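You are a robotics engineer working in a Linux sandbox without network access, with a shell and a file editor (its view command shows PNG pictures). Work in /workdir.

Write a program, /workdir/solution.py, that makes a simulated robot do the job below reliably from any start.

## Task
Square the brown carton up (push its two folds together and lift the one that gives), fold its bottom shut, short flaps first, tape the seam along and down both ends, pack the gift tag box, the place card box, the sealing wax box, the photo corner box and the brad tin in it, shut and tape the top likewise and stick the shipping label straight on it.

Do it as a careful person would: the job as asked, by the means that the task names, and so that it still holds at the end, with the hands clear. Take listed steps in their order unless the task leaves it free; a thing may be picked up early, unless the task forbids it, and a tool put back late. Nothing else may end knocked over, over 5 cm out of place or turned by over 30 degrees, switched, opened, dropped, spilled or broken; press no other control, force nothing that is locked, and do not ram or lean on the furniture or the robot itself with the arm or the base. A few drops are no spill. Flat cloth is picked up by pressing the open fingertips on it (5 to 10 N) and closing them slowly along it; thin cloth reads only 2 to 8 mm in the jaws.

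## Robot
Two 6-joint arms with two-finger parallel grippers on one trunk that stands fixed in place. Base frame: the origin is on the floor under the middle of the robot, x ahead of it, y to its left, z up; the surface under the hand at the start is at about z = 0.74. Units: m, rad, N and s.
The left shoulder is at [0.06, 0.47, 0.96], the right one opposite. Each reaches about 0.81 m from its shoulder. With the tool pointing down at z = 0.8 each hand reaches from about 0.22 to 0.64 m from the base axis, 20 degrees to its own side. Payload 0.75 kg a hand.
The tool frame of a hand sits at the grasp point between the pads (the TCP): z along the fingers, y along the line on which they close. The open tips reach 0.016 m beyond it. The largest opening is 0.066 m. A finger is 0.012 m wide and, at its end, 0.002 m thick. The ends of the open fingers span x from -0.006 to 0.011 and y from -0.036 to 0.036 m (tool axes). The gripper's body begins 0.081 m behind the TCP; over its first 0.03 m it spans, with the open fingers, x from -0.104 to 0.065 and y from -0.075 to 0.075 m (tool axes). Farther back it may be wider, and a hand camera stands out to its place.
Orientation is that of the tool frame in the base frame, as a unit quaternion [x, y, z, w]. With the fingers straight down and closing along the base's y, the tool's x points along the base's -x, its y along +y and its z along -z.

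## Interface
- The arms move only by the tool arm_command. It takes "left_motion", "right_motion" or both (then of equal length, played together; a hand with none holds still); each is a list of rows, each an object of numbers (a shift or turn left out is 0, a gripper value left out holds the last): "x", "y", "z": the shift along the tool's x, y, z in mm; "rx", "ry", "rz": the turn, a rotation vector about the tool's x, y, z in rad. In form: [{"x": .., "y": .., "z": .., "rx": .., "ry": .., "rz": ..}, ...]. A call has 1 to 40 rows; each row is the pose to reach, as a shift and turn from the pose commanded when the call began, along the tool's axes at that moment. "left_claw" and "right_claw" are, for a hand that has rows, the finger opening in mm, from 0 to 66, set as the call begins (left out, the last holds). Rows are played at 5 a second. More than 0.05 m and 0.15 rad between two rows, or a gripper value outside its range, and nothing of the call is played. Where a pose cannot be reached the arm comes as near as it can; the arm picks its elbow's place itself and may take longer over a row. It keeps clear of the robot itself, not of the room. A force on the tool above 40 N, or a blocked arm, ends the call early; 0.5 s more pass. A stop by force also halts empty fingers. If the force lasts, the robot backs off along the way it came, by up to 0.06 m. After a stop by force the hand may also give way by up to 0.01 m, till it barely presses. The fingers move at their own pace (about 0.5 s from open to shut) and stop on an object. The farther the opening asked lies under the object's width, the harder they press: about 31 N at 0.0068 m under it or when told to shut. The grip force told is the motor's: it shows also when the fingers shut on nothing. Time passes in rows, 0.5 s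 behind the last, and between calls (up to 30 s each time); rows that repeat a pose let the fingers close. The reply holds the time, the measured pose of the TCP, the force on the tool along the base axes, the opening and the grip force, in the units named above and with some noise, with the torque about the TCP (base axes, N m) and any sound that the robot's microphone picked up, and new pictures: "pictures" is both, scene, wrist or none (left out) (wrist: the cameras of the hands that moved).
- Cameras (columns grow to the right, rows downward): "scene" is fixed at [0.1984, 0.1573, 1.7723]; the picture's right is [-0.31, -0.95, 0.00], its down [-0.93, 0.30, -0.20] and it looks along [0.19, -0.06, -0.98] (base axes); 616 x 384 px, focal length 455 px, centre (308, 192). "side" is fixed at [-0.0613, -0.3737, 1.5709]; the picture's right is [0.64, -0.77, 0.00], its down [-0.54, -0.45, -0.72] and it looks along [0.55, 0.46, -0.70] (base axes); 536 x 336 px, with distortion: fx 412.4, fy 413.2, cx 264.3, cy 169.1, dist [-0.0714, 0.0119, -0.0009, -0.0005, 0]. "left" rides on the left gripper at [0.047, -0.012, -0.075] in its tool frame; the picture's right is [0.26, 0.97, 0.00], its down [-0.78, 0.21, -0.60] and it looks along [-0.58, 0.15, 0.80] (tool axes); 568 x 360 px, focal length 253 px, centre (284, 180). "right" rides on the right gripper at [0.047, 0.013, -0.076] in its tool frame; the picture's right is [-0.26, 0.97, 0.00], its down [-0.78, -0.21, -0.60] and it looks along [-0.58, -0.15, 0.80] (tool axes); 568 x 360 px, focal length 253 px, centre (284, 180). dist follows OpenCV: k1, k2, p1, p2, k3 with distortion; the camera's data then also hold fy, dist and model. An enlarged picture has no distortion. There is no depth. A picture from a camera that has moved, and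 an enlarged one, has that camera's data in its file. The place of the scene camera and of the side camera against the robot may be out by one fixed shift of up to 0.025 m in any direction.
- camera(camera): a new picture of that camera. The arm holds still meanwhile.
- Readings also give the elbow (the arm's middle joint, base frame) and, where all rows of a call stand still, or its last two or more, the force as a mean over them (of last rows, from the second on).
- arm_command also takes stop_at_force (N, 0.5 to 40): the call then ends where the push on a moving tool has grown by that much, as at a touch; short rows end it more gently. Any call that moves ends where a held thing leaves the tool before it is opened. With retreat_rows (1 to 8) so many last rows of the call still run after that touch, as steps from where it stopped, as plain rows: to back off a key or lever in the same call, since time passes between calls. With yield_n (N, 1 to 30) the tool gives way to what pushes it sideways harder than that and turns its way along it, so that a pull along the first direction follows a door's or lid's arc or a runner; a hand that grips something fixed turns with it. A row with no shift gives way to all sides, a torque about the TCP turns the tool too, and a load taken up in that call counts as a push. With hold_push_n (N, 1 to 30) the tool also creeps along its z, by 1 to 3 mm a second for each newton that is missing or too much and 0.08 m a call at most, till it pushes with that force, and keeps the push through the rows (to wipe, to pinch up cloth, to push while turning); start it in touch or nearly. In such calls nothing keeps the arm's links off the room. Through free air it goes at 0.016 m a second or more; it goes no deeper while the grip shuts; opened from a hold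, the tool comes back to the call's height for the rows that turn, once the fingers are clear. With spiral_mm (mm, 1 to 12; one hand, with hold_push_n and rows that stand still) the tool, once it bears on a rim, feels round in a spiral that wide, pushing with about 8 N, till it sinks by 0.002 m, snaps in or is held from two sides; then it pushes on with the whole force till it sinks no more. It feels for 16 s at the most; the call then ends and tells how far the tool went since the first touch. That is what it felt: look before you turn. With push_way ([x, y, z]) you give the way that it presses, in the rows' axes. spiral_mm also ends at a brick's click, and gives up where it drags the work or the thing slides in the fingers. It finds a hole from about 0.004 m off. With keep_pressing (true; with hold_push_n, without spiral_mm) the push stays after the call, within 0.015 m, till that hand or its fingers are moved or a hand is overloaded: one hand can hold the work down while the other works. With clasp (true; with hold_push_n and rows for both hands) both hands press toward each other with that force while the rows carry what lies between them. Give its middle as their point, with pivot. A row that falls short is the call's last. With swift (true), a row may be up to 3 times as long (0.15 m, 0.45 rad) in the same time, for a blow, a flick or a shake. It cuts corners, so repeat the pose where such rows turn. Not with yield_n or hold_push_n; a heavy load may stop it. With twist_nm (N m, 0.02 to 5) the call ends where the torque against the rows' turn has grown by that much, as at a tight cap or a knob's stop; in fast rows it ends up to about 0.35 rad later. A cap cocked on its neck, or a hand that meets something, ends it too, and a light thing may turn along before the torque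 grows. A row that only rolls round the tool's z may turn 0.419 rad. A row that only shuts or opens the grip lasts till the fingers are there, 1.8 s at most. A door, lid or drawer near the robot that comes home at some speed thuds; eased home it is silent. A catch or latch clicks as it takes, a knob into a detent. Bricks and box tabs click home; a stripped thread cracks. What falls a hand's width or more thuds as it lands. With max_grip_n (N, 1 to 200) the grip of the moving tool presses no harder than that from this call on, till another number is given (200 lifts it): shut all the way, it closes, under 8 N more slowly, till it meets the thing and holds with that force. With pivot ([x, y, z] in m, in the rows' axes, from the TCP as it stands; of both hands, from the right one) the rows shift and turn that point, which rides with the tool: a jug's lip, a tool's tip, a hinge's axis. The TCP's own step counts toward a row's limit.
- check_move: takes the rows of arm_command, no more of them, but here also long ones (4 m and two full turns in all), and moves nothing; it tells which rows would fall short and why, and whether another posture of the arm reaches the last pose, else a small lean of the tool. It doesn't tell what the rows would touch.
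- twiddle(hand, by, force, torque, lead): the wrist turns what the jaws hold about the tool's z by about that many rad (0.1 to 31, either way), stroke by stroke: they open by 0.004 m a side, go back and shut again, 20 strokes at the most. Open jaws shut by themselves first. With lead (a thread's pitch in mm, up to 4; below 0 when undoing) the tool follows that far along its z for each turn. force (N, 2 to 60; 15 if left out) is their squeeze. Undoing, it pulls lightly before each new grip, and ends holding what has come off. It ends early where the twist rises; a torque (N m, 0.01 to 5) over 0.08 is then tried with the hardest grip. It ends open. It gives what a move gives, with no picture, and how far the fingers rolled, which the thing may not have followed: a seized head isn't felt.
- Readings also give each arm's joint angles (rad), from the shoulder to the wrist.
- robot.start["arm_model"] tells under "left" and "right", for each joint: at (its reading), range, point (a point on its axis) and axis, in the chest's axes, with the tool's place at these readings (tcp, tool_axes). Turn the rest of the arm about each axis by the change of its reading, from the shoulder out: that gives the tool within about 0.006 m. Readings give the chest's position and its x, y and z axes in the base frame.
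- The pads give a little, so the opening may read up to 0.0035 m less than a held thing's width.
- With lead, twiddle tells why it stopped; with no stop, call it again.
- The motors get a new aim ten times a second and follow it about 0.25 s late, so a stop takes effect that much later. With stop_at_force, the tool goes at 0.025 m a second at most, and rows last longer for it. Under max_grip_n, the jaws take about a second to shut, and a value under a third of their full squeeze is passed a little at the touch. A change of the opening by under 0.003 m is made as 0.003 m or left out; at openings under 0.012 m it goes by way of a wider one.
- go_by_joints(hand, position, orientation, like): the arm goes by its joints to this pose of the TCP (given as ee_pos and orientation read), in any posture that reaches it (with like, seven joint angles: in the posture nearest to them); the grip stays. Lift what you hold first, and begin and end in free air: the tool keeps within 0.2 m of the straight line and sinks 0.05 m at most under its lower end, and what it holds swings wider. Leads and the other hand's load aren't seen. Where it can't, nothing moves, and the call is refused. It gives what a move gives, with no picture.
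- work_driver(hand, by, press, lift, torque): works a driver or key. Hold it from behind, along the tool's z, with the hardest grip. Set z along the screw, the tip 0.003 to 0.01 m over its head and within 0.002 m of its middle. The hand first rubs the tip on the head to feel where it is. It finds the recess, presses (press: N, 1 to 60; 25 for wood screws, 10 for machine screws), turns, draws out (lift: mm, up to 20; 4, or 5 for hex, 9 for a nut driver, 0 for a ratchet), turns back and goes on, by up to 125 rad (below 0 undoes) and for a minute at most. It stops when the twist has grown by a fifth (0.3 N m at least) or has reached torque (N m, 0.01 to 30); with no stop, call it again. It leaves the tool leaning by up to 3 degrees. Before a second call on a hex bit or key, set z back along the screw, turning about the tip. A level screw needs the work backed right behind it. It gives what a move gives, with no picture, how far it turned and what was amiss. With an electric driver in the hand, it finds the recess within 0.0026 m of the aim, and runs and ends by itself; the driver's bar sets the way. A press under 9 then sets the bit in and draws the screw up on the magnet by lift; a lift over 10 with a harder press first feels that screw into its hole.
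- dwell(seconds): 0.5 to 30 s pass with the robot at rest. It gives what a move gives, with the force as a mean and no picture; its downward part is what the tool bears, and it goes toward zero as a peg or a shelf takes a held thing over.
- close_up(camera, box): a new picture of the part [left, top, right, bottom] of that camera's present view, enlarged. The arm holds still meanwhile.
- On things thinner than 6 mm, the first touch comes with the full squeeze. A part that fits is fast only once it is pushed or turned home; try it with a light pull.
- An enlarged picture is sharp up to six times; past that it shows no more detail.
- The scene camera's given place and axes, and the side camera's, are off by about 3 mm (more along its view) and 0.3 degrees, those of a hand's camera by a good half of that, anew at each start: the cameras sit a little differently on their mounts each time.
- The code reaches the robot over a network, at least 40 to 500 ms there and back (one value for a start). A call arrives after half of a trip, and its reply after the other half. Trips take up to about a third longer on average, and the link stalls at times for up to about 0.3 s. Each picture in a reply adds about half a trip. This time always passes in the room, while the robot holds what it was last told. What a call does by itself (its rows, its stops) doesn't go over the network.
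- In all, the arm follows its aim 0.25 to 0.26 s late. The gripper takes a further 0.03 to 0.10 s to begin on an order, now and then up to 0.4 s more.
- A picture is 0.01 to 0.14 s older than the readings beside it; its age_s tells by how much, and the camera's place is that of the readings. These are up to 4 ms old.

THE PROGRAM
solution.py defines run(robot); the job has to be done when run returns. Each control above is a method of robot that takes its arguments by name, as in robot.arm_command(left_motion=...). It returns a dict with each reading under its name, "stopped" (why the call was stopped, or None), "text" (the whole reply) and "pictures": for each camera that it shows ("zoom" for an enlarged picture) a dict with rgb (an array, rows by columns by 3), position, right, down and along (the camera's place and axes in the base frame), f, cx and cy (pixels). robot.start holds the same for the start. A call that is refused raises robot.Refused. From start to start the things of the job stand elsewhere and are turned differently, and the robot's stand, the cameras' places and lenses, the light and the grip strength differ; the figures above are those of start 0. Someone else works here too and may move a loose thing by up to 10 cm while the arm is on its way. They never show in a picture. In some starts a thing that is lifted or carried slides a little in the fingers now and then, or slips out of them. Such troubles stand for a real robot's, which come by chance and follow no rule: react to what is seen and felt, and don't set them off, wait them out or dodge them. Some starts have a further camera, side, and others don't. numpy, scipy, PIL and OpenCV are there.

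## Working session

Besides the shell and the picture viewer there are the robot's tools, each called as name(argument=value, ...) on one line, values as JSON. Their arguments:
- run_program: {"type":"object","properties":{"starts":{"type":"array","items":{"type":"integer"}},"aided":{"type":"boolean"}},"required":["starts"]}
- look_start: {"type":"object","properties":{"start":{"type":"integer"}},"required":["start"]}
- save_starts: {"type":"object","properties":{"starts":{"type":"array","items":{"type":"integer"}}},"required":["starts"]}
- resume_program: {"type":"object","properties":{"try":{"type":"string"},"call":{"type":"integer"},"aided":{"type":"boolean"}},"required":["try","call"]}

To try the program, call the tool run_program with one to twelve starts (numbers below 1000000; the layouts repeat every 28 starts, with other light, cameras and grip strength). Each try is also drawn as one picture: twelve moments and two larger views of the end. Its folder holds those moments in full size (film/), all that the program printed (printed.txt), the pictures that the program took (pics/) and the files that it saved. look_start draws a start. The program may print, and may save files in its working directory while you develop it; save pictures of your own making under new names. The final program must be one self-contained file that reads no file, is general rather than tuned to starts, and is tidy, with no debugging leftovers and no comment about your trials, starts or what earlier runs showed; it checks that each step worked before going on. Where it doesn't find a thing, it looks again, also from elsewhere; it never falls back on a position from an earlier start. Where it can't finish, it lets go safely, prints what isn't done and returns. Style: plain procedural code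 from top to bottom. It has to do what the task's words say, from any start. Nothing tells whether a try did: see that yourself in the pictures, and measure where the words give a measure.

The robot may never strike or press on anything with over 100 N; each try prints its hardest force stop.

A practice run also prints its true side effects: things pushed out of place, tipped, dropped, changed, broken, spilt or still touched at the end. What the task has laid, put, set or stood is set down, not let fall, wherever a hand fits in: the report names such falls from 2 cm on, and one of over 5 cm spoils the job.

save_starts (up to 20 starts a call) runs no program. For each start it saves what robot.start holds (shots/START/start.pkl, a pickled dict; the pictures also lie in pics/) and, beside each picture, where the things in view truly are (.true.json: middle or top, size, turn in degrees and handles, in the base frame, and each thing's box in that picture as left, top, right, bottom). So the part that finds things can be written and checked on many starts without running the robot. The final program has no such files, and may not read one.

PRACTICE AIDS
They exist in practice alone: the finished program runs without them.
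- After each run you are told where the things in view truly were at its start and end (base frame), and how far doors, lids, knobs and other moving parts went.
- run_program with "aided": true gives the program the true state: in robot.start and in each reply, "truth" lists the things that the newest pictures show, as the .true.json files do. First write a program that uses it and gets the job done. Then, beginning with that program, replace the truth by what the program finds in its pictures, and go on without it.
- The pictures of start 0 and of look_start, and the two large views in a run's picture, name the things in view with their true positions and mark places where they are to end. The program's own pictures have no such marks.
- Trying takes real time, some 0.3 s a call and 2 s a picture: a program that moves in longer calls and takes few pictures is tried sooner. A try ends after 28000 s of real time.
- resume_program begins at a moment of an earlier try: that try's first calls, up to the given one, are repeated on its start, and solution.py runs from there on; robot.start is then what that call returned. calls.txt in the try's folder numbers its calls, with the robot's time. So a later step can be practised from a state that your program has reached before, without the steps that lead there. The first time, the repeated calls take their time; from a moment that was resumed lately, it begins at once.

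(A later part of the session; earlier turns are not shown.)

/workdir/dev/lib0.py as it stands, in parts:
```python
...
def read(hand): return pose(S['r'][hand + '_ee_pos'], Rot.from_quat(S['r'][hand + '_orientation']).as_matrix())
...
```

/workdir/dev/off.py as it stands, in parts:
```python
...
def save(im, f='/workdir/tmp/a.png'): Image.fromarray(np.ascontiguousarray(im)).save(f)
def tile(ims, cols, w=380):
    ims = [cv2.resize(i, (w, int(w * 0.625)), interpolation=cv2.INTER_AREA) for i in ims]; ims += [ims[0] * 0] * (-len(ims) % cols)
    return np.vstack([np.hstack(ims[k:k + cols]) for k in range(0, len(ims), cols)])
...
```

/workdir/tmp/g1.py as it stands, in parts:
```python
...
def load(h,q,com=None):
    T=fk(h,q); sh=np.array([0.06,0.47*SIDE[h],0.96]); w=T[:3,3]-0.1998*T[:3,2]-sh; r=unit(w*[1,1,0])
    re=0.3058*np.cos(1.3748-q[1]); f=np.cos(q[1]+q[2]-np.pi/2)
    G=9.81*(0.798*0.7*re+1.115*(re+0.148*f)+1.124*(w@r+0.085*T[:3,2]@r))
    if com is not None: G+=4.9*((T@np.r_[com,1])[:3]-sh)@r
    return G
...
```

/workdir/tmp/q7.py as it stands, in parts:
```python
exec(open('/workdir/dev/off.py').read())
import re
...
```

run_program(starts=[16,17,20,21,22,23,24,25,26,27,19,9], aided=true)

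```text
start 16: the program ran to its end; ended at 1336 s after 812 calls; force stops 0; side effects: none; picture: runs/119_start16/film.png
truly, at the start (base frame, m): brown carton middle [0.471, 0.147, 0.742], turned -109.0 degrees; gift tag box middle [0.514, 0.437, 0.759], turned -91.0 degrees; brown carton inside top [0.431, 0.16, 0.818], turned -109.0 degrees; place card box middle [0.517, 0.347, 0.76], turned -85.0 degrees; sealing wax box middle [0.379, 0.432, 0.757], turned -85.0 degrees; photo corner box middle [0.407, 0.343, 0.758], turned -91.0 degrees; brad tin middle [0.327, 0.34, 0.756], turned -88.0 degrees; shipping label middle [0.396, -0.366, 0.815], turned -87.0 degrees; brown carton back bottom flap middle [0.341, 0.032, 0.751], turned to 0.0 degrees (shut 90.0, open 0.0); brown carton back wall middle [0.423, 0.005, 0.751], turned to 178.0 degrees (shut 90.0, open 0.0); brown carton front bottom flap middle [0.389, 0.174, 0.742], turned to 0.0 degrees (shut 90.0, open 0.0); brown carton back top flap middle [0.504, -0.023, 0.751], turned to 0.0 degrees (shut 90.0, open 0.0); brown carton left bottom flap middle [0.404, 0.206, 0.748], turned to 0.0 degrees (shut 90.0, open 0.0); blue tape gun middle [0.408, -0.209, 0.769], turned 6.0 degrees; brown carton left wall middle [0.482, 0.18, 0.748], turned to 2.0 degrees (shut 90.0, open 0.0); order tray middle [0.431, 0.389, 0.745], turned -88.0 degrees
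truly, at the end (base frame, m): brown carton middle [0.435, 0.097, 0.79], turned -46.0 degrees; gift tag box middle [0.355, 0.05, 0.76], turned 137.0 degrees; brown carton inside top [0.379, 0.044, 0.748], turned -46.0 degrees; place card box middle [0.374, 0.039, 0.787], turned 137.0 degrees; sealing wax box middle [0.392, 0.014, 0.758], turned 136.0 degrees; photo corner box middle [0.395, 0.054, 0.815], turned 136.0 degrees; brad tin middle [0.358, 0.012, 0.812], turned 139.0 degrees; shipping label middle [0.37, 0.032, 0.84], turned -136.0 degrees; label feeder middle [0.421, -0.364, 0.777], turned -87.0 degrees
truly, parts that move: brown carton back bottom flap turns from 90 (shut) to 0 (open) degrees: 0 at the start, -1.5 to 90.7 on the way, 90 at the end; brown carton back wall turns from 90 (shut) to 0 (open) degrees: 178 at the start, 52.8 to 178 on the way, 92.6 at the end; brown carton front bottom flap turns from 90 (shut) to 0 (open) degrees: 0 at the start, -1.3 to 90.7 on the way, 90 at the end; brown carton back top flap turns from 90 (shut) to 0 (open) degrees: 0 at the start, -1.3 to 90.4 on the way, 90.3 at the end; brown carton left bottom flap turns from 90 (shut) to 0 (open) degrees: 0 at the start, 0 to 161.9 on the way, 89.7 at the end; brown carton left wall turns from 90 (shut) to 0 (open) degrees: 2 at the start, 2 to 127.2 on the way, 87.4 at the end; brown carton front top flap turns from 90 (shut) to 0 (open) degrees: 0 at the start, -0.3 to 90.4 on the way, 90.4 at the end; brown carton left top flap turns from 90 (shut) to 0 (open) degrees: 0 at the start, 0 to 162.2 on the way, 93.4 at the end
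DONE []

start 17: the program ran to its end; ended at 1507 s after 984 calls; force stops 0; side effects: none; picture: runs/119_start17/film.png
truly, at the start (base frame, m): gift tag box middle [0.566, 0.382, 0.759], turned -91.0 degrees; brown carton inside top [0.451, 0.074, 0.818], turned -121.0 degrees; place card box middle [0.569, 0.292, 0.76], turned -85.0 degrees; sealing wax box middle [0.431, 0.377, 0.757], turned -85.0 degrees; photo corner box middle [0.459, 0.288, 0.758], turned -91.0 degrees; brad tin middle [0.379, 0.285, 0.756], turned -88.0 degrees; shipping label middle [0.474, -0.436, 0.815], turned -90.0 degrees; brown carton back bottom flap middle [0.336, -0.032, 0.751], turned to 0.0 degrees (shut 90.0, open 0.0); brown carton back wall middle [0.41, -0.077, 0.751], turned to 178.0 degrees (shut 90.0, open 0.0); brown carton back top flap middle [0.484, -0.121, 0.751], turned to 0.0 degrees (shut 90.0, open 0.0); brown carton front bottom flap middle [0.413, 0.096, 0.742], turned to 0.0 degrees (shut 90.0, open 0.0); brown carton left bottom flap middle [0.434, 0.124, 0.748], turned to 0.0 degrees (shut 90.0, open 0.0); brown carton left wall middle [0.505, 0.082, 0.748], turned to 2.0 degrees (shut 90.0, open 0.0); brown carton front top flap middle [0.561, 0.007, 0.742], turned to 0.0 degrees (shut 90.0, open 0.0); blue tape gun middle [0.52, -0.252, 0.769], turned 15.0 degrees; order tray middle [0.482, 0.334, 0.745], turned -88.0 degrees
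truly, at the end (base frame, m): brown carton middle [0.467, 0.088, 0.79], turned -47.0 degrees; gift tag box middle [0.387, 0.041, 0.76], turned 135.0 degrees; brown carton inside top [0.411, 0.036, 0.748], turned -47.0 degrees; photo corner box middle [0.428, 0.049, 0.815], turned 135.0 degrees; brad tin middle [0.387, 0.006, 0.813], turned 137.0 degrees; shipping label middle [0.402, 0.023, 0.84], turned -138.0 degrees; label feeder middle [0.5, -0.436, 0.777], turned -90.0 degrees
truly, parts that move: brown carton back bottom flap turns from 90 (shut) to 0 (open) degrees: 0 at the start, -1.5 to 90.6 on the way, 90 at the end; brown carton back wall turns from 90 (shut) to 0 (open) degrees: 178 at the start, 56.7 to 178 on the way, 92.6 at the end; brown carton back top flap turns from 90 (shut) to 0 (open) degrees: 0 at the start, -1.3 to 90.4 on the way, 90.4 at the end; brown carton front bottom flap turns from 90 (shut) to 0 (open) degrees: 0 at the start, -1.4 to 90.4 on the way, 90 at the end; brown carton left bottom flap turns from 90 (shut) to 0 (open) degrees: 0 at the start, 0 to 162.3 on the way, 89.7 at the end; brown carton left wall turns from 90 (shut) to 0 (open) degrees: 2 at the start, 2 to 123.3 on the way, 87.4 at the end; brown carton front top flap turns from 90 (shut) to 0 (open) degrees: 0 at the start, -0.2 to 90.4 on the way, 90.4 at the end; brown carton left top flap turns from 90 (shut) to 0 (open) degrees: 0 at the start, 0 to 162.8 on the way, 94.2 at the end
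DONE ['a strip of tape does not seem to hold']

start 20: the program ran to its end; ended at 1437 s after 832 calls; force stops 1, the hardest at 40 N; side effects: none; picture: runs/119_start20/film.png
truly, at the start (base frame, m): gift tag box middle [0.565, 0.33, 0.759], turned -93.0 degrees; brown carton inside top [0.438, 0.051, 0.818], turned -101.0 degrees; place card box middle [0.565, 0.24, 0.76], turned -87.0 degrees; sealing wax box middle [0.43, 0.33, 0.757], turned -87.0 degrees; photo corner box middle [0.455, 0.24, 0.758], turned -93.0 degrees; brad tin middle [0.375, 0.24, 0.756], turned -90.0 degrees; shipping label middle [0.511, -0.458, 0.815], turned -91.0 degrees; brown carton back bottom flap middle [0.367, -0.088, 0.751], turned to 0.0 degrees (shut 90.0, open 0.0); brown carton back wall middle [0.452, -0.104, 0.751], turned to 178.0 degrees (shut 90.0, open 0.0); brown carton front bottom flap middle [0.395, 0.059, 0.742], turned to 0.0 degrees (shut 90.0, open 0.0); brown carton left bottom flap middle [0.405, 0.093, 0.748], turned to 0.0 degrees (shut 90.0, open 0.0); brown carton back top flap middle [0.537, -0.12, 0.751], turned to 0.0 degrees (shut 90.0, open 0.0); brown carton left wall middle [0.486, 0.078, 0.748], turned to 2.0 degrees (shut 90.0, open 0.0); brown carton front top flap middle [0.564, 0.027, 0.742], turned to 0.0 degrees (shut 90.0, open 0.0); brown carton left top flap middle [0.567, 0.063, 0.748], turned to 0.0 degrees (shut 90.0, open 0.0); blue tape gun middle [0.487, -0.289, 0.769], turned -2.0 degrees
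truly, at the end (base frame, m): brown carton middle [0.467, 0.082, 0.79], turned -47.0 degrees; gift tag box middle [0.39, 0.037, 0.76], turned 136.0 degrees; brown carton inside top [0.411, 0.029, 0.748], turned -47.0 degrees; place card box middle [0.405, 0.027, 0.787], turned 137.0 degrees; sealing wax box middle [0.428, -0.001, 0.758], turned 136.0 degrees; photo corner box middle [0.426, 0.044, 0.815], turned 134.0 degrees; brad tin middle [0.389, 0.004, 0.813], turned 135.0 degrees; shipping label middle [0.402, 0.018, 0.84], turned -137.0 degrees; label feeder middle [0.537, -0.458, 0.777], turned -91.0 degrees
truly, parts that move: brown carton back bottom flap turns from 90 (shut) to 0 (open) degrees: 0 at the start, -1.5 to 90.8 on the way, 90 at the end; brown carton back wall turns from 90 (shut) to 0 (open) degrees: 178 at the start, 62.3 to 178 on the way, 92.6 at the end; brown carton front bottom flap turns from 90 (shut) to 0 (open) degrees: 0 at the start, -1.4 to 90.8 on the way, 90 at the end; brown carton left bottom flap turns from 90 (shut) to 0 (open) degrees: 0 at the start, 0 to 160.4 on the way, 89.7 at the end; brown carton back top flap turns from 90 (shut) to 0 (open) degrees: 0 at the start, -1.8 to 90.4 on the way, 90.4 at the end; brown carton left wall turns from 90 (shut) to 0 (open) degrees: 2 at the start, 2 to 117.7 on the way, 87.4 at the end; brown carton front top flap turns from 90 (shut) to 0 (open) degrees: 0 at the start, -0.3 to 90.5 on the way, 90.4 at the end; brown carton left top flap turns from 90 (shut) to 0 (open) degrees: 0 at the start, 0 to 163.5 on the way, 95.1 at the end
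FAILED square_up square_up Failed stopped in row 6 (left hand): the force on the tool passed its limit at 40 N (th ['square_up:1332', 'open_out:1308', 'go:445', 'play:2190', 'play:403', 'carry_on:416']
DONE []

start 21: the program ran to its end; ended at 1869 s after 1075 calls; force stops 0; side effects: none; picture: runs/119_start21/film.png
truly, at the start (base frame, m): brown carton middle [0.433, 0.187, 0.742], turned -69.0 degrees; gift tag box middle [0.553, 0.482, 0.759], turned -90.0 degrees; brown carton inside top [0.394, 0.172, 0.818], turned -69.0 degrees; place card box middle [0.558, 0.392, 0.76], turned -84.0 degrees; sealing wax box middle [0.419, 0.474, 0.757], turned -84.0 degrees; photo corner box middle [0.449, 0.385, 0.758], turned -90.0 degrees; brad tin middle [0.369, 0.381, 0.756], turned -87.0 degrees; shipping label middle [0.509, -0.352, 0.815], turned -73.0 degrees; brown carton back bottom flap middle [0.407, 0.016, 0.751], turned to 0.0 degrees (shut 90.0, open 0.0); brown carton front bottom flap middle [0.352, 0.156, 0.742], turned to 0.0 degrees (shut 90.0, open 0.0); brown carton left bottom flap middle [0.343, 0.19, 0.748], turned to 0.0 degrees (shut 90.0, open 0.0); brown carton back wall middle [0.487, 0.048, 0.751], turned to 178.0 degrees (shut 90.0, open 0.0); order tray middle [0.471, 0.432, 0.745], turned -87.0 degrees; brown carton left wall middle [0.42, 0.22, 0.748], turned to 2.0 degrees (shut 90.0, open 0.0); brown carton back top flap middle [0.568, 0.079, 0.751], turned to 0.0 degrees (shut 90.0, open 0.0); blue tape gun middle [0.519, -0.157, 0.769], turned 3.0 degrees
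truly, at the end (base frame, m): brown carton middle [0.446, 0.117, 0.79], turned -42.0 degrees; gift tag box middle [0.371, 0.061, 0.76], turned 141.0 degrees; brown carton inside top [0.394, 0.06, 0.748], turned -42.0 degrees; place card box middle [0.393, 0.056, 0.787], turned 141.0 degrees; sealing wax box middle [0.412, 0.034, 0.758], turned 141.0 degrees; photo corner box middle [0.411, 0.075, 0.815], turned 141.0 degrees; brad tin middle [0.378, 0.033, 0.813], turned 144.0 degrees; shipping label middle [0.385, 0.045, 0.84], turned -133.0 degrees
truly, parts that move: brown carton back bottom flap turns from 90 (shut) to 0 (open) degrees: 0 at the start, -1.5 to 90.5 on the way, 90 at the end; brown carton front bottom flap turns from 90 (shut) to 0 (open) degrees: 0 at the start, -1.4 to 90.4 on the way, 90 at the end; brown carton left bottom flap turns from 90 (shut) to 0 (open) degrees: 0 at the start, 0 to 161.4 on the way, 89.7 at the end; brown carton back wall turns from 90 (shut) to 0 (open) degrees: 178 at the start, 55.1 to 178 on the way, 92.6 at the end; brown carton left wall turns from 90 (shut) to 0 (open) degrees: 2 at the start, 2 to 124.9 on the way, 87.4 at the end; brown carton back top flap turns from 90 (shut) to 0 (open) degrees: 0 at the start, -0.5 to 90.4 on the way, 90.3 at the end; brown carton front top flap turns from 90 (shut) to 0 (open) degrees: 0 at the start, 0 to 90.4 on the way, 90.4 at the end; brown carton left top flap turns from 90 (shut) to 0 (open) degrees: 0 at the start, 0 to 159.7 on the way, 93.4 at the end
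DONE ['a strip of tape does not seem to hold', 'a strip of tape does not seem to hold']

start 22: the program ran to its end; ended at 2246 s after 1586 calls; force stops 0; side effects: ship label is still touched; picture: runs/119_start22/film.png
truly, at the start (base frame, m): brown carton middle [0.429, 0.092, 0.742], turned -93.0 degrees; gift tag box middle [0.52, 0.39, 0.759], turned -93.0 degrees; brown carton inside top [0.387, 0.094, 0.819], turned -93.0 degrees; place card box middle [0.52, 0.3, 0.76], turned -87.0 degrees; sealing wax box middle [0.385, 0.39, 0.757], turned -87.0 degrees; photo corner box middle [0.41, 0.3, 0.758], turned -93.0 degrees; brad tin middle [0.33, 0.3, 0.756], turned -90.0 degrees; shipping label middle [0.399, -0.458, 0.815], turned -75.0 degrees; brown carton back bottom flap middle [0.334, -0.053, 0.751], turned to 0.1 degrees (shut 90.0, open 0.0); brown carton back wall middle [0.421, -0.058, 0.751], turned to 178.0 degrees (shut 90.0, open 0.0); order tray middle [0.435, 0.345, 0.745], turned -90.0 degrees; brown carton back top flap middle [0.507, -0.063, 0.751], turned to 0.1 degrees (shut 90.0, open 0.0); brown carton front bottom flap middle [0.343, 0.097, 0.742], turned to -0.1 degrees (shut 90.0, open 0.0); brown carton left bottom flap middle [0.349, 0.131, 0.748], turned to 0.1 degrees (shut 90.0, open 0.0); blue tape gun middle [0.415, -0.242, 0.769], turned 0.0 degrees; brown carton left wall middle [0.431, 0.127, 0.748], turned to 2.0 degrees (shut 90.0, open 0.0)
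truly, at the end (base frame, m): gift tag box middle [0.374, 0.043, 0.76], turned 135.0 degrees; brown carton inside top [0.395, 0.039, 0.748], turned -46.0 degrees; place card box middle [0.394, 0.035, 0.787], turned 136.0 degrees; sealing wax box middle [0.409, 0.009, 0.758], turned 135.0 degrees; photo corner box middle [0.414, 0.05, 0.815], turned 136.0 degrees; brad tin middle [0.376, 0.01, 0.813], turned 137.0 degrees; shipping label middle [0.279, -0.691, 0.968], turned 42.0 degrees; label feeder middle [0.424, -0.451, 0.777], turned -75.0 degrees
truly, parts that move: brown carton back bottom flap turns from 90 (shut) to 0 (open) degrees: 0.1 at the start, -1.5 to 90.4 on the way, 90.1 at the end; brown carton back wall turns from 90 (shut) to 0 (open) degrees: 178 at the start, 57 to 178 on the way, 92.6 at the end; brown carton back top flap turns from 90 (shut) to 0 (open) degrees: 0.1 at the start, -0.8 to 90.4 on the way, 90.4 at the end; brown carton front bottom flap turns from 90 (shut) to 0 (open) degrees: -0.1 at the start, -1.4 to 90.4 on the way, 90.1 at the end; brown carton left bottom flap turns from 90 (shut) to 0 (open) degrees: 0.1 at the start, 0 to 161.6 on the way, 89.8 at the end; brown carton left wall turns from 90 (shut) to 0 (open) degrees: 2 at the start, 2 to 123 on the way, 87.4 at the end; brown carton front top flap turns from 90 (shut) to 0 (open) degrees: -0.1 at the start, -0.4 to 90.4 on the way, 90.4 at the end; brown carton left top flap turns from 90 (shut) to 0 (open) degrees: 0.1 at the start, 0 to 159.5 on the way, 93.6 at the end
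FAILED lay_strip lay_strip Failed the tape gun has slid in the hand ['lay_strip:1865', 'pick_gun:1750', 'check_grip:1715']
FAILED lay_strip lay_strip Failed the tape gun has left the hand ['lay_strip:1865', 'pick_gun:1750', 'check_grip:1713', 'see_grip:2206', 'see_grip:1706']
FAILED stick_label stick_label Failed the label is not to be seen ['stick_label:2081', 'peel_label:2018', 'look_for:1012']
FAILED stick_label stick_label Failed the label is not to be seen ['stick_label:2081', 'peel_label:2018', 'look_for:1012']
FAILED stick_label stick_label Failed the label is not to be seen ['stick_label:2081', 'peel_label:2018', 'look_for:1012']
FAILED stick_label stick_label Failed the label is not to be seen ['stick_label:2081', 'peel_label:2018', 'look_for:1012']

start 23: the program ran to its end; ended at 1497 s after 921 calls; force stops 0; side effects: none; picture: runs/119_start23/film.png
truly, at the start (base frame, m): brown carton middle [0.406, 0.085, 0.742], turned -82.0 degrees; gift tag box middle [0.52, 0.39, 0.759], turned -93.0 degrees; brown carton inside top [0.364, 0.079, 0.818], turned -82.0 degrees; place card box middle [0.52, 0.3, 0.76], turned -87.0 degrees; sealing wax box middle [0.385, 0.39, 0.757], turned -87.0 degrees; photo corner box middle [0.41, 0.3, 0.758], turned -93.0 degrees; brad tin middle [0.33, 0.3, 0.756], turned -90.0 degrees; shipping label middle [0.357, -0.417, 0.815], turned -86.0 degrees; brown carton front bottom flap middle [0.32, 0.073, 0.742], turned to 0.0 degrees (shut 90.0, open 0.0); brown carton left bottom flap middle [0.319, 0.108, 0.748], turned to 0.0 degrees (shut 90.0, open 0.0); brown carton back bottom flap middle [0.342, -0.076, 0.751], turned to 0.0 degrees (shut 90.0, open 0.0); brown carton left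 wall middle [0.401, 0.12, 0.748], turned to 2.0 degrees (shut 90.0, open 0.0); brown carton back wall middle [0.428, -0.063, 0.751], turned to 178.0 degrees (shut 90.0, open 0.0); order tray middle [0.435, 0.345, 0.745], turned -90.0 degrees; brown carton front top flap middle [0.491, 0.098, 0.742], turned to 0.0 degrees (shut 90.0, open 0.0); brown carton left top flap middle [0.482, 0.132, 0.748], turned to 0.0 degrees (shut 90.0, open 0.0)
truly, at the end (base frame, m): brown carton middle [0.441, 0.048, 0.79], turned -44.0 degrees; gift tag box middle [0.364, -0.002, 0.76], turned 138.0 degrees; brown carton inside top [0.388, -0.007, 0.748], turned -44.0 degrees; place card box middle [0.385, -0.011, 0.787], turned 138.0 degrees; sealing wax box middle [0.404, -0.035, 0.758], turned 138.0 degrees; photo corner box middle [0.404, 0.007, 0.815], turned 138.0 degrees; brad tin middle [0.367, -0.038, 0.813], turned 138.0 degrees; shipping label middle [0.38, -0.025, 0.84], turned -135.0 degrees; label feeder middle [0.383, -0.415, 0.777], turned -86.0 degrees
truly, parts that move: brown carton front bottom flap turns from 90 (shut) to 0 (open) degrees: 0 at the start, -1.4 to 90.4 on the way, 90 at the end; brown carton left bottom flap turns from 90 (shut) to 0 (open) degrees: 0 at the start, -0.1 to 165.9 on the way, 89.7 at the end; brown carton back bottom flap turns from 90 (shut) to 0 (open) degrees: 0 at the start, -1.5 to 90.5 on the way, 90 at the end; brown carton left wall turns from 90 (shut) to 0 (open) degrees: 2 at the start, 2 to 124.6 on the way, 87.4 at the end; brown carton back wall turns from 90 (shut) to 0 (open) degrees: 178 at the start, 55.4 to 178 on the way, 92.6 at the end; brown carton front top flap turns from 90 (shut) to 0 (open) degrees: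 0 at the start, 0 to 90.5 on the way, 90.5 at the end; brown carton left top flap turns from 90 (shut) to 0 (open) degrees: 0 at the start, 0 to 165 on the way, 96.7 at the end; brown carton back top flap turns from 90 (shut) to 0 (open) degrees: 0 at the start, -0.7 to 90.4 on the way, 90.4 at the end
DONE []

start 24: the program ran to its end; ended at 1668 s after 1028 calls; force stops 1, the hardest at 40 N; side effects: none; picture: runs/119_start24/film.png
truly, at the start (base frame, m): brown carton middle [0.464, 0.114, 0.742], turned -91.0 degrees; gift tag box middle [0.565, 0.387, 0.759], turned -93.0 degrees; brown carton inside top [0.422, 0.115, 0.818], turned -91.0 degrees; place card box middle [0.564, 0.297, 0.76], turned -87.0 degrees; sealing wax box middle [0.43, 0.388, 0.757], turned -87.0 degrees; photo corner box middle [0.454, 0.298, 0.758], turned -93.0 degrees; brad tin middle [0.374, 0.298, 0.756], turned -90.0 degrees; shipping label middle [0.437, -0.438, 0.815], turned -72.0 degrees; order tray middle [0.48, 0.343, 0.745], turned -90.0 degrees; brown carton left bottom flap middle [0.382, 0.15, 0.748], turned to 0.0 degrees (shut 90.0, open 0.0); brown carton left wall middle [0.465, 0.149, 0.748], turned to 2.0 degrees (shut 90.0, open 0.0); brown carton back bottom flap middle [0.375, -0.035, 0.751], turned to 0.0 degrees (shut 90.0, open 0.0); brown carton left top flap middle [0.547, 0.148, 0.748], turned to 0.0 degrees (shut 90.0, open 0.0); brown carton front bottom flap middle [0.378, 0.115, 0.742], turned to 0.0 degrees (shut 90.0, open 0.0); brown carton front top flap middle [0.55, 0.113, 0.742], turned to 0.0 degrees (shut 90.0, open 0.0); brown carton back wall middle [0.462, -0.036, 0.751], turned to 178.0 degrees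 (shut 90.0, open 0.0)
truly, at the end (base frame, m): brown carton middle [0.465, 0.08, 0.79], turned -46.0 degrees; gift tag box middle [0.409, 0.058, 0.76], turned 139.0 degrees; brown carton inside top [0.41, 0.027, 0.748], turned -46.0 degrees; place card box middle [0.407, 0.023, 0.787], turned 137.0 degrees; sealing wax box middle [0.426, 0.0, 0.758], turned 136.0 degrees; photo corner box middle [0.43, 0.039, 0.815], turned 136.0 degrees; brad tin middle [0.391, -0.001, 0.813], turned 136.0 degrees; shipping label middle [0.399, 0.013, 0.84], turned -137.0 degrees; label feeder middle [0.462, -0.43, 0.777], turned -72.0 degrees
truly, parts that move: brown carton left bottom flap turns from 90 (shut) to 0 (open) degrees: 0 at the start, 0 to 160.7 on the way, 89.7 at the end; brown carton left wall turns from 90 (shut) to 0 (open) degrees: 2 at the start, 2 to 124.7 on the way, 87.4 at the end; brown carton back bottom flap turns from 90 (shut) to 0 (open) degrees: 0 at the start, -1.5 to 90.6 on the way, 90 at the end; brown carton left top flap turns from 90 (shut) to 0 (open) degrees: 0 at the start, 0 to 161 on the way, 94.9 at the end; brown carton front bottom flap turns from 90 (shut) to 0 (open) degrees: 0 at the start, -1.4 to 90.5 on the way, 90 at the end; brown carton front top flap turns from 90 (shut) to 0 (open) degrees: 0 at the start, -1 to 90.5 on the way, 90.4 at the end; brown carton back wall turns from 90 (shut) to 0 (open) degrees: 178 at the start, 55.3 to 178 on the way, 92.6 at the end; brown carton back top flap turns from 90 (shut) to 0 (open) degrees: 0 at the start, -1.3 to 90.4 on the way, 90.4 at the end
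FAILED calibrate calibrate Failed the left arm could not be calibrated ['calibrate:819']
FAILED calibrate calibrate Failed the left arm could not be calibrated ['calibrate:819']
FAILED calibrate calibrate Failed the left arm could not be calibrated ['calibrate:819']
FAILED lay_strip lay_strip Failed stopped in row 1 (right hand): the force on the tool passed its limit at 40 N (t ['lay_strip:1865', 'pick_gun:1736', 'jaws:542', 'play:2190', 'play:403', 'carry_on:416']
DONE []

start 25: the program ran to its end; ended at 1844 s after 1153 calls; force stops 0; side effects: none; picture: runs/119_start25/film.png
truly, at the start (base frame, m): brown carton middle [0.458, -0.023, 0.742], turned -81.0 degrees; gift tag box middle [0.57, 0.29, 0.759], turned -93.0 degrees; brown carton inside top [0.417, -0.029, 0.818], turned -81.0 degrees; place card box middle [0.57, 0.2, 0.76], turned -87.0 degrees; sealing wax box middle [0.435, 0.29, 0.757], turned -87.0 degrees; photo corner box middle [0.46, 0.2, 0.758], turned -93.0 degrees; brad tin middle [0.38, 0.2, 0.756], turned -90.0 degrees; shipping label middle [0.525, -0.532, 0.815], turned -116.0 degrees; order tray middle [0.485, 0.245, 0.745], turned -90.0 degrees; brown carton front bottom flap middle [0.373, -0.037, 0.742], turned to 0.0 degrees (shut 90.0, open 0.0); brown carton left bottom flap middle [0.371, -0.001, 0.748], turned to 0.0 degrees (shut 90.0, open 0.0); brown carton back bottom flap middle [0.397, -0.185, 0.751], turned to 0.0 degrees (shut 90.0, open 0.0); brown carton left wall middle [0.453, 0.012, 0.748], turned to 2.0 degrees (shut 90.0, open 0.0); brown carton back wall middle [0.482, -0.171, 0.751], turned to 178.0 degrees (shut 90.0, open 0.0); brown carton left top flap middle [0.534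, 0.025, 0.748], turned to 0.0 degrees (shut 90.0, open 0.0); brown carton front top flap middle [0.543, -0.009, 0.742], turned to 0.0 degrees (shut 90.0, open 0.0)
truly, at the end (base frame, m): brown carton middle [0.29, 0.017, 0.79], turned 84.0 degrees; gift tag box middle [0.377, -0.013, 0.76], turned -96.0 degrees; brown carton inside top [0.366, 0.009, 0.748], turned 84.0 degrees; place card box middle [0.367, 0.008, 0.788], turned -94.0 degrees; sealing wax box middle [0.377, 0.04, 0.759], turned -95.0 degrees; photo corner box middle [0.345, 0.011, 0.816], turned -96.0 degrees; brad tin middle [0.38, 0.2, 0.756], turned -90.0 degrees; shipping label middle [0.525, -0.532, 0.815], turned -116.0 degrees; label feeder middle [0.548, -0.544, 0.777], turned -116.0 degrees
truly, parts that move: brown carton front bottom flap turns from 90 (shut) to 0 (open) degrees: 0 at the start, -1.4 to 90.7 on the way, 90.3 at the end; brown carton left bottom flap turns from 90 (shut) to 0 (open) degrees: 0 at the start, 0 to 161.1 on the way, 90 at the end; brown carton back bottom flap turns from 90 (shut) to 0 (open) degrees: 0 at the start, -1.5 to 90.7 on the way, 90.2 at the end; brown carton left wall turns from 90 (shut) to 0 (open) degrees: 2 at the start, 2 to 123.3 on the way, 87.4 at the end; brown carton back wall turns from 90 (shut) to 0 (open) degrees: 178 at the start, 56.7 to 178 on the way, 92.6 at the end; brown carton left top flap turns from 90 (shut) to 0 (open) degrees: 0 at the start, 0 to 0 on the way, 0 at the end; brown carton front top flap turns from 90 (shut) to 0 (open) degrees: 0 at the start, -0.8 to 1.6 on the way, -0.3 at the end; brown carton back top flap turns from 90 (shut) to 0 (open) degrees: 0 at the start, -1 to 2 on the way, 1.5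 at the end
FAILED pack pack Failed the carton is not to be seen ['pack:1975', 'make_room:1921', 'drag_to:1474', 'still_there:1158', 'see_carton:1124']
FAILED pack pack Failed the carton is not to be seen ['pack:1975', 'make_room:1921', 'drag_to:1474', 'still_there:1158', 'see_carton:1124']
FAILED pack pack Failed the carton is not to be seen ['pack:1975', 'make_room:1921', 'drag_to:1474', 'still_there:1158', 'see_carton:1124']
FAILED pack pack Failed the carton is not to be seen ['pack:1975', 'make_room:1921', 'drag_to:1474', 'still_there:1158', 'see_carton:1124']

start 26: the program ran to its end; ended at 1253 s after 798 calls; force stops 0; side effects: none; picture: runs/119_start26/film.png
truly, at the start (base frame, m): brown carton middle [0.402, 0.135, 0.742], turned -71.0 degrees; gift tag box middle [0.529, 0.433, 0.759], turned -94.0 degrees; brown carton inside top [0.362, 0.122, 0.818], turned -71.0 degrees; place card box middle [0.527, 0.343, 0.76], turned -88.0 degrees; sealing wax box middle [0.394, 0.436, 0.757], turned -88.0 degrees; photo corner box middle [0.417, 0.346, 0.758], turned -94.0 degrees; brad tin middle [0.337, 0.347, 0.756], turned -91.0 degrees; shipping label middle [0.483, -0.405, 0.815], turned -55.0 degrees; brown carton back bottom flap middle [0.368, -0.035, 0.751], turned to 0.0 degrees (shut 90.0, open 0.0); brown carton front bottom flap middle [0.32, 0.108, 0.742], turned to 0.0 degrees (shut 90.0, open 0.0); order tray middle [0.443, 0.39, 0.745], turned -91.0 degrees; brown carton left bottom flap middle [0.313, 0.142, 0.748], turned to 0.0 degrees (shut 90.0, open 0.0); brown carton back wall middle [0.45, -0.007, 0.751], turned to 178.0 degrees (shut 90.0, open 0.0); brown carton left wall middle [0.391, 0.168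, 0.748], turned to 2.0 degrees (shut 90.0, open 0.0); brown carton left top flap middle [0.469, 0.195, 0.748], turned to 0.0 degrees (shut 90.0, open 0.0); blue tape gun middle [0.414, -0.199, 0.769], turned -12.0 degrees
truly, at the end (base frame, m): brown carton middle [0.435, 0.121, 0.79], turned -48.0 degrees; gift tag box middle [0.353, 0.075, 0.76], turned 133.0 degrees; brown carton inside top [0.379, 0.069, 0.748], turned -48.0 degrees; place card box middle [0.373, 0.063, 0.787], turned 135.0 degrees; sealing wax box middle [0.391, 0.04, 0.758], turned 134.0 degrees; photo corner box middle [0.393, 0.081, 0.815], turned 134.0 degrees; brad tin middle [0.357, 0.038, 0.813], turned 133.0 degrees; shipping label middle [0.364, 0.061, 0.84], turned -137.0 degrees
truly, parts that move: brown carton back bottom flap turns from 90 (shut) to 0 (open) degrees: 0 at the start, -1.5 to 90.5 on the way, 90 at the end; brown carton front bottom flap turns from 90 (shut) to 0 (open) degrees: 0 at the start, -1.4 to 90.5 on the way, 90 at the end; brown carton left bottom flap turns from 90 (shut) to 0 (open) degrees: 0 at the start, 0 to 159.5 on the way, 89.7 at the end; brown carton back wall turns from 90 (shut) to 0 (open) degrees: 178 at the start, 53.4 to 178 on the way, 92.6 at the end; brown carton left wall turns from 90 (shut) to 0 (open) degrees: 2 at the start, 2 to 126.6 on the way, 87.4 at the end; brown carton left top flap turns from 90 (shut) to 0 (open) degrees: 0 at the start, 0 to 165.1 on the way, 96.7 at the end; brown carton back top flap turns from 90 (shut) to 0 (open) degrees: 0 at the start, -1 to 90.4 on the way, 90.4 at the end; brown carton front top flap turns from 90 (shut) to 0 (open) degrees: 0 at the start, -0.6 to 90.5 on the way, 90.5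 at the end
DONE []

start 27: the program ran to its end; ended at 1141 s after 759 calls; force stops 0; side effects: none; picture: runs/119_start27/film.png
truly, at the start (base frame, m): brown carton middle [0.476, 0.025, 0.742], turned -91.0 degrees; gift tag box middle [0.568, 0.329, 0.759], turned -96.0 degrees; brown carton inside top [0.434, 0.026, 0.818], turned -91.0 degrees; place card box middle [0.564, 0.24, 0.76], turned -90.0 degrees; sealing wax box middle [0.434, 0.336, 0.757], turned -90.0 degrees; photo corner box middle [0.455, 0.245, 0.758], turned -96.0 degrees; brad tin middle [0.375, 0.248, 0.756], turned -93.0 degrees; shipping label middle [0.493, -0.509, 0.815], turned -73.0 degrees; order tray middle [0.482, 0.288, 0.745], turned -93.0 degrees; brown carton back bottom flap middle [0.386, -0.123, 0.751], turned to 0.0 degrees (shut 90.0, open 0.0); teal t-shirt middle [0.681, 0.523, 0.776], its own corners (two of the hem, then the upper outer ends) [[0.685, 0.444, 0.745], [0.677, 0.516, 0.745], [0.779, 0.572, 0.745], [0.604, 0.468, 0.745]], the middle of its top edge [0.704, 0.607, 0.749], 20% lying open; washing tub middle [0.69, 0.52, 0.775], turned 0.0 degrees; brown carton front bottom flap middle [0.39, 0.027, 0.742], turned to 0.0 degrees (shut 90.0, open 0.0); brown carton left bottom flap middle [0.394, 0.062, 0.748], turned to 0.0 degrees (shut 90.0, open 0.0); brown carton left wall middle [0.477, 0.06, 0.748], turned to 2.0 degrees (shut 90.0, open 0.0); brown carton back wall middle [0.473, -0.125, 0.751], turned to 178.0 degrees (shut 90.0, open 0.0)
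truly, at the end (base frame, m): gift tag box middle [0.42, -0.06, 0.76], turned -40.0 degrees; brown carton inside top [0.397, -0.058, 0.748], turned 138.0 degrees; place card box middle [0.4, -0.052, 0.787], turned -40.0 degrees; sealing wax box middle [0.381, -0.028, 0.758], turned -40.0 degrees; photo corner box middle [0.381, -0.069, 0.815], turned -40.0 degrees; brad tin middle [0.412, -0.021, 0.812], turned -43.0 degrees; shipping label middle [0.493, -0.509, 0.815], turned -73.0 degrees; label feeder middle [0.518, -0.501, 0.777], turned -73.0 degrees
truly, parts that move: brown carton back bottom flap turns from 90 (shut) to 0 (open) degrees: 0 at the start, -1.5 to 90.4 on the way, 90 at the end; brown carton front bottom flap turns from 90 (shut) to 0 (open) degrees: 0 at the start, -1.3 to 90.4 on the way, 90 at the end; brown carton left bottom flap turns from 90 (shut) to 0 (open) degrees: 0 at the start, 0 to 160 on the way, 89.7 at the end; brown carton left wall turns from 90 (shut) to 0 (open) degrees: 2 at the start, 2 to 123.8 on the way, 87.4 at the end; brown carton back wall turns from 90 (shut) to 0 (open) degrees: 178 at the start, 56.2 to 178 on the way, 92.6 at the end; brown carton back top flap turns from 90 (shut) to 0 (open) degrees: 0 at the start, -1.4 to 90.4 on the way, 52.6 at the end; brown carton front top flap turns from 90 (shut) to 0 (open) degrees: 0 at the start, -1.1 to 90.5 on the way, 52.7 at the end; brown carton left top flap turns from 90 (shut) to 0 (open) degrees: 0 at the start, 0 to 167.1 on the way, 96 at the end
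FAILED lay_strip3 lay_strip Failed the tape gun has left the hand ['lay_strip:1866', 'run_tape:1808', 'check_grip:1713', 'see_grip:2206', 'see_grip:1706']
FAILED lay_strip3 lay_strip Failed the tape gun is not to be seen ['lay_strip:1865', 'pick_gun:1728', 'look_for_gun:1720', 'look_for:1012']
FAILED lay_strip3 lay_strip Failed the tape gun is not to be seen ['lay_strip:1865', 'pick_gun:1728', 'look_for_gun:1720', 'look_for:1012']
FAILED lay_strip3 lay_strip Failed the tape gun is not to be seen ['lay_strip:1865', 'pick_gun:1728', 'look_for_gun:1720', 'look_for:1012']

start 19: the program ran to its end; ended at 1130 s after 728 calls; force stops 0; side effects: none; picture: runs/119_start19/film.png
truly, at the start (base frame, m): brown carton middle [0.495, -0.027, 0.742], turned -82.0 degrees; gift tag box middle [0.62, 0.29, 0.759], turned -93.0 degrees; brown carton inside top [0.453, -0.033, 0.818], turned -82.0 degrees; place card box middle [0.62, 0.2, 0.76], turned -87.0 degrees; sealing wax box middle [0.485, 0.29, 0.757], turned -87.0 degrees; photo corner box middle [0.51, 0.2, 0.758], turned -93.0 degrees; brad tin middle [0.43, 0.2, 0.756], turned -90.0 degrees; shipping label middle [0.486, -0.547, 0.815], turned -97.0 degrees; order tray middle [0.535, 0.245, 0.745], turned -90.0 degrees; brown carton back bottom flap middle [0.43, -0.187, 0.751], turned to 0.0 degrees (shut 90.0, open 0.0); brown carton left bottom flap middle [0.408, -0.004, 0.748], turned to 0.0 degrees (shut 90.0, open 0.0); brown carton front bottom flap middle [0.409, -0.039, 0.742], turned to 0.0 degrees (shut 90.0, open 0.0); brown carton left wall middle [0.49, 0.008, 0.748], turned to 2.0 degrees (shut 90.0, open 0.0); brown carton back wall middle [0.516, -0.175, 0.751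], turned to 178.0 degrees (shut 90.0, open 0.0); brown carton left top flap middle [0.571, 0.02, 0.748], turned to 0.0 degrees (shut 90.0, open 0.0); brown carton front top flap middle [0.58, -0.015, 0.742], turned to 0.0 degrees (shut 90.0, open 0.0)
truly, at the end (base frame, m): brown carton middle [0.328, 0.05, 0.79], turned 70.0 degrees; gift tag box middle [0.71, 0.278, 0.761], turned -105.0 degrees; brown carton inside top [0.401, 0.024, 0.748], turned 70.0 degrees; place card box middle [0.621, 0.201, 0.76], turned -88.0 degrees; sealing wax box middle [0.487, 0.293, 0.757], turned -88.0 degrees; photo corner box middle [0.511, 0.203, 0.758], turned -94.0 degrees; brad tin middle [0.431, 0.203, 0.756], turned -91.0 degrees; shipping label middle [0.486, -0.547, 0.815], turned -97.0 degrees; label feeder middle [0.512, -0.55, 0.777], turned -97.0 degrees
truly, parts that move: brown carton back bottom flap turns from 90 (shut) to 0 (open) degrees: 0 at the start, -1.5 to 90.6 on the way, 90.2 at the end; brown carton left bottom flap turns from 90 (shut) to 0 (open) degrees: 0 at the start, 0 to 163.5 on the way, 94 at the end; brown carton front bottom flap turns from 90 (shut) to 0 (open) degrees: 0 at the start, -1.4 to 90.5 on the way, 90.4 at the end; brown carton left wall turns from 90 (shut) to 0 (open) degrees: 2 at the start, 2 to 122.9 on the way, 87.4 at the end; brown carton back wall turns from 90 (shut) to 0 (open) degrees: 178 at the start, 57.1 to 178 on the way, 92.6 at the end; brown carton left top flap turns from 90 (shut) to 0 (open) degrees: 0 at the start, 0 to 1.2 on the way, 1.1 at the end; brown carton front top flap turns from 90 (shut) to 0 (open) degrees: 0 at the start, -0.1 to 1.3 on the way, 0.5 at the end; brown carton back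 top flap turns from 90 (shut) to 0 (open) degrees: 0 at the start, -0.1 to 2 on the way, 0.3 at the end
FAILED lay_strip2 lay_strip Failed the tape gun has slid in the hand ['lay_strip:1872', 'pick_gun:1750', 'check_grip:1715']
FAILED pack pack Failed the left hand cannot reach [0.72 0.27 0.85] ['pack:1976', 'pack_one:1932', 'approach:496']
FAILED pack pack Failed the left hand cannot reach [0.72 0.27 0.85] ['pack:1976', 'pack_one:1932', 'approach:496']
FAILED pack pack Failed the left hand cannot reach [0.72 0.27 0.85] ['pack:1976', 'pack_one:1932', 'approach:496']
FAILED pack pack Failed the left hand cannot reach [0.73 0.27 0.85] ['pack:1976', 'pack_one:1932', 'approach:496']

start 9: the program ran to its end; ended at 1348 s after 789 calls; force stops 0; side effects: none; picture: runs/119_start9/film.png
truly, at the start (base frame, m): brown carton middle [0.45, 0.024, 0.742], turned -93.0 degrees; gift tag box middle [0.578, 0.337, 0.759], turned -92.0 degrees; brown carton inside top [0.408, 0.027, 0.818], turned -93.0 degrees; place card box middle [0.579, 0.247, 0.76], turned -86.0 degrees; sealing wax box middle [0.443, 0.334, 0.757], turned -86.0 degrees; photo corner box middle [0.469, 0.245, 0.758], turned -92.0 degrees; brad tin middle [0.389, 0.243, 0.756], turned -89.0 degrees; shipping label middle [0.456, -0.488, 0.815], turned -110.0 degrees; brown carton back bottom flap middle [0.356, -0.12, 0.751], turned to 0.0 degrees (shut 90.0, open 0.0); brown carton front bottom flap middle [0.364, 0.029, 0.742], turned to 0.0 degrees (shut 90.0, open 0.0); brown carton back wall middle [0.442, -0.125, 0.751], turned to 178.0 degrees (shut 90.0, open 0.0); brown carton left bottom flap middle [0.37, 0.064, 0.748], turned to 0.0 degrees (shut 90.0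, open 0.0); brown carton left wall middle [0.452, 0.06, 0.748], turned to 2.0 degrees (shut 90.0, open 0.0); order tray middle [0.493, 0.29, 0.745], turned -89.0 degrees; brown carton back top flap middle [0.528, -0.13, 0.751], turned to 0.0 degrees (shut 90.0, open 0.0); brown carton front top flap middle [0.536, 0.02, 0.742], turned to 0.0 degrees (shut 90.0, open 0.0)
truly, at the end (base frame, m): brown carton middle [0.459, 0.078, 0.79], turned -45.0 degrees; gift tag box middle [0.382, 0.032, 0.76], turned 134.0 degrees; brown carton inside top [0.405, 0.024, 0.748], turned -45.0 degrees; place card box middle [0.4, 0.019, 0.787], turned 137.0 degrees; sealing wax box middle [0.417, -0.006, 0.758], turned 137.0 degrees; photo corner box middle [0.424, 0.037, 0.815], turned 136.0 degrees; brad tin middle [0.386, -0.007, 0.812], turned 136.0 degrees; shipping label middle [0.395, 0.013, 0.84], turned -136.0 degrees; label feeder middle [0.481, -0.497, 0.777], turned -110.0 degrees
truly, parts that move: brown carton back bottom flap turns from 90 (shut) to 0 (open) degrees: 0 at the start, -1.4 to 90.5 on the way, 90 at the end; brown carton front bottom flap turns from 90 (shut) to 0 (open) degrees: 0 at the start, -1.4 to 90.4 on the way, 90 at the end; brown carton back wall turns from 90 (shut) to 0 (open) degrees: 178 at the start, 55.5 to 178 on the way, 92.6 at the end; brown carton left bottom flap turns from 90 (shut) to 0 (open) degrees: 0 at the start, 0 to 157.7 on the way, 89.7 at the end; brown carton left wall turns from 90 (shut) to 0 (open) degrees: 2 at the start, 2 to 124.5 on the way, 87.4 at the end; brown carton back top flap turns from 90 (shut) to 0 (open) degrees: 0 at the start, -0.9 to 90.4 on the way, 90.3 at the end; brown carton front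 top flap turns from 90 (shut) to 0 (open) degrees: 0 at the start, -0.3 to 90.4 on the way, 90.3 at the end; brown carton left top flap turns from 90 (shut) to 0 (open) degrees: 0 at the start, 0 to 155.5 on the way, 90.6 at the end
DONE []
```

```bash
cd /workdir; for s in 17 21; do echo == $s; grep -E "taped|MARK lay|FAILED" runs/119_start$s/log.txt | cut -c1-70; done
```

```text
== 17
 232 MARK lay_strip call 141 real 167
 337 taped scene 55 [1. 1.]
 342 taped right 56 [1. 1.]
 406 MARK lay_strip2 call 254 real 309
 535 taped scene 90 [1. 1.]
 540 taped right 91 [0. 0.]
 650 taped scene 114 [1. 1.]
 654 taped right 115 [0.571 0.571]
 759 taped scene 138 [1. 1.]
 764 taped right 139 [0.571 0.571]
1090 MARK lay_strip3 call 697 real 797
1191 taped scene 202 [1. 1.]
1196 taped right 203 [1. 1.]
1273 MARK lay_strip4 call 812 real 924
1405 taped scene 239 [1. 1.]
1410 taped right 240 [1. 1.]
== 21
 272 MARK lay_strip call 145 real 184
 393 taped scene 54 [1. 1.]
 399 taped right 55 [0. 0.]
 520 taped scene 78 [1. 1.]
 526 taped right 79 [0. 0.]
 646 taped scene 102 [1. 1.]
 652 taped right 103 [0.571 0.571]
 719 MARK lay_strip2 call 405 real 539
 840 taped scene 134 [0.923 0.846]
 846 taped right 135 [0.429 0.571]
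 969 taped scene 158 [0.923 0.846]
 976 taped right 159 [0.571 0.571]
1099 taped scene 182 [0.923 0.846]
1105 taped right 183 [0.571 0.571]
1441 MARK lay_strip3 call 816 real 1007
1555 taped scene 241 [1. 1.]
1562 taped right 242 [1. 1.]
1633 MARK lay_strip4 call 922 real 1147
1748 taped scene 273 [1. 1.]
1754 taped right 274 [1. 1.]
```

```bash
cd /workdir && cat > tmp/v2.py <<'E'
exec(open('/workdir/dev/off.py').read())
ims=[]
for a in sys.argv[1].split():
    r,ids=a.split(':'); P=pickle.load(open(f'/workdir/runs/{r}/pics.pkl','rb'))
    for i in ids.split(','):
        im=cv2.imdecode(P[int(i)]['jpg'],1); cv2.putText(im,f'{r[4:]}:{i}',(4,22),0,0.7,(255,255,0),2); ims.append(im)
save(tile(ims,int(sys.argv[2]),int(sys.argv[3])))
E
python3 tmp/v2.py "119_start17:56,91,115,139 119_start21:55,79,103,135,183" 3 520; cat tmp/w1.py; python3 tmp/w1.py 119 2 | head -50
```

```text
import sys,glob,re,numpy as np,pickle
np.set_printoptions(precision=1,suppress=True,linewidth=200)
for d in sorted(glob.glob(f'/workdir/runs/{sys.argv[1]}*'), key=lambda d:int(d.split('start')[-1])):
    L=open(d+'/log.txt').read().split('\n'); M=open(d+'/moves.txt').read().split('\n')
    rows=[]
    for l in M:
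        m=re.match(r'\s*([\d.]+) (\d+) r \[([^\]]*)\] err \[([^\]]*)\] push \[([^\]]*)\] F \[([^\]]*)\]',l)
        if m: rows.append((float(m[1]),)+tuple(np.array(m[k].split(),float) for k in (3,4,5,6)))
    n=0
    for i,r in enumerate(rows):
        if abs(np.linalg.norm(r[3][:2])-2.9)<0.4 and np.linalg.norm(rows[i-1][3])==0:
            t=r[0]; c=[l for l in L if ' carton ' in l and int(l.split()[0])<=t][-1]; m=re.search(r'\[ *(-?\d+) +(-?\d+)\] ([\d.]+)',c); th=np.radians(float(m[3])); a=np.array([np.cos(th),np.sin(th),0])
            g=[l for l in L if ' grip ' in l and int(l.split()[0])<=t+0.5][-1]; w=[l for l in L if 'taped right' in l and int(l.split()[0])>t][:1]
            s=re.findall(r'\[([^\]]*)\]',g); s=[np.array(v.split(),float) for v in s]
            if n<int(sys.argv[2]): print(d.split('start')[-1], m[1],m[2],m[3][:3], re.search(r'F\d+',g)[0], 'true seat',s[2][[0,2,3]],'true-est',(s[3]-s[1]).astype(int),'err a',np.array([rows[k][2]@a for k in range(i-1,i+4)]),'z',np.array([rows[k][2][2] for k in (i-1,i+2,i+3)]), w[0][w[0].index('['):] if w else '')
            n+=1
9 396 -33 133 F33 true seat [ 0.4  1.4 -0.6] true-est [ 0 -2  1] err a [0.4 4.4 6.7 7.8 4.8] z [-1.1  1.7  0.5] [1. 1.]
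9 406 -32 137 F34 true seat [ 1.5  6.4 -0.1] true-est [-1 -1 -1] err a [0.8 3.3 3.3 5.7 3.2] z [-0.7 -2.8 -1.6] [1. 1.]
16 367 42 131 F30 true seat [-0.9  2.3 -0.2] true-est [ 1  0 -1] err a [ 0.4  2.1  2.3  3.9 14.2] z [ 0.9 -1.8 -2.1] [1. 1.]
16 363 43 135 F30 true seat [-0.1  2.4  0.3] true-est [ 1 -1 -2] err a [-2.2  1.2  3.1  3.9 12. ] z [0.9 0.5 0.9] [1. 1.]
17 410 -31 133 F20 true seat [-1.   1.5  3.4] true-est [ 0 -6  2] err a [-0.8  3.1  3.9  4.8  3.4] z [-0.6  1.9  1.9] [1. 1.]
17 405 -31 140 F20 true seat [ 0.1 -0.6  3.3] true-est [ 0 -6  1] err a [-0.6  2.8  3.6  4.9  3.4] z [ 0.8 -1.2 -0.7] [0. 0.]
19 408 -25 136 F28 true seat [3.4 5.8 4.5] true-est [ 0 -1 -3] err a [ 1.5  9.9 11.6 11.2  6.2] z [ 2.1 -1.4 -0.7] [1. 1.]
19 410 -17 137 F29 true seat [1.3 0.3 4.7] true-est [ 0 -4 -2] err a [ 1.2  9.8 10.4 11.9  5.4] z [3.1 1.7 2.9] [1. 1.]
20 411 -33 133 F25 true seat [ 1.5 -1.5  2.1] true-est [-2 -4  3] err a [0.4 2.8 3.3 4.7 3.4] z [ 1.1 -0.2  1.6] [1. 1.]
20 403 -29 139 F25 true seat [ 1.3 -2.3  2.1] true-est [-2 -3  1] err a [-0.5  0.8  3.1  4.5  2.7] z [0.  0.8 0.9] [1. 1.]
21 393 16 130 F34 true seat [-3.2  4.7  0.5] true-est [ 2  0 -1] err a [1.2 5.9 7.6 9.9 3.9] z [ 1.1 -2.  -2.9] [0. 0.]
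21 392 15 130 F32 true seat [-0.4  4.1  1.1] true-est [ 2 -2 -3] err a [0.5 6.1 7.8 9.5 5.1] z [ 1.1 -1.8 -0.5] [0. 0.]
22 382 -23 136 F33 true seat [-0.4  0.   4.5] true-est [-2 -5  2] err a [-0.8  2.9  4.   5.   2.9] z [ 0.  -1.  -0.1] [1. 1.]
22 382 -23 136 F33 true seat [3.2 5.2 4.3] true-est [-2 -6  2] err a [0.8 3.3 5.  5.  3.6] z [ 0.9 -1.7 -1.6] [1. 1.]
23 393 -35 133 F31 true seat [0.6 4.2 1.2] true-est [ 0 -3 -1] err a [-0.2  2.6  3.2  4.2  4. ] z [ 0.2 -0.5  0. ] [1. 1.]
23 390 -31 139 F34 true seat [0.6 2.9 1.8] true-est [ 0 -5  1] err a [0.3 2.2 3.5 4.2 3.1] z [-0.6  0.2 -0.6] [1. 1.]
24 407 -25 133 F33 true seat [-1.6  3.5 -1.6] true-est [ 2  0 -3] err a [0.3 4.7 4.5 6.2 4.7] z [-1.1 -3.2 -0.8] [1. 1.]
24 409 -28 136 F33 true seat [-2.6  7.8 -2.2] true-est [-1 -1 -5] err a [0.1 5.5 6.3 6.6 4.1] z [ 0.6 -0.2  1.5] [1. 1.]
25 402 -32 135 F27 true seat [-2.1  7.1 -0.1] true-est [ 4 -1  0] err a [0.1 5.  5.8 7.8 3.5] z [-0.5 -3.4 -2.6] [1. 1.]
25 402 -32 134 F27 true seat [-2.2  4.5 -0.4] true-est [ 3  1 -3] err a [-0.1  5.   5.4  7.   3.4] z [2.6 0.1 0.1] [1. 1.]
26 368 46 130 F28 true seat [-1.3 -1.2  1.6] true-est [0 0 3] err a [-0.8  1.3  2.3  4.5  2.6] z [-0.5 -1.8 -1.8] [1. 1.]
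26 359 43 137 F28 true seat [-1.6 -2.   1.9] true-est [ 0 -2  1] err a [-0.8  0.5  2.5  3.2 15.3] z [4.2 4.  2.2] [1. 1.]
27 397 -35 133 F31 true seat [5.3 8.  0.3] true-est [-1 -1  1] err a [-0.2  5.3  6.5  8.3  4.4] z [-0.6  0.9  1.7] [0. 0.]
27 397 -36 134 F33 true seat [1.6 3.2 0.9] true-est [ 1 -1  1] err a [0.6 4.4 6.1 7.7 3.3] z [-1.1 -1.9 -1.6] [1. 1.]
```

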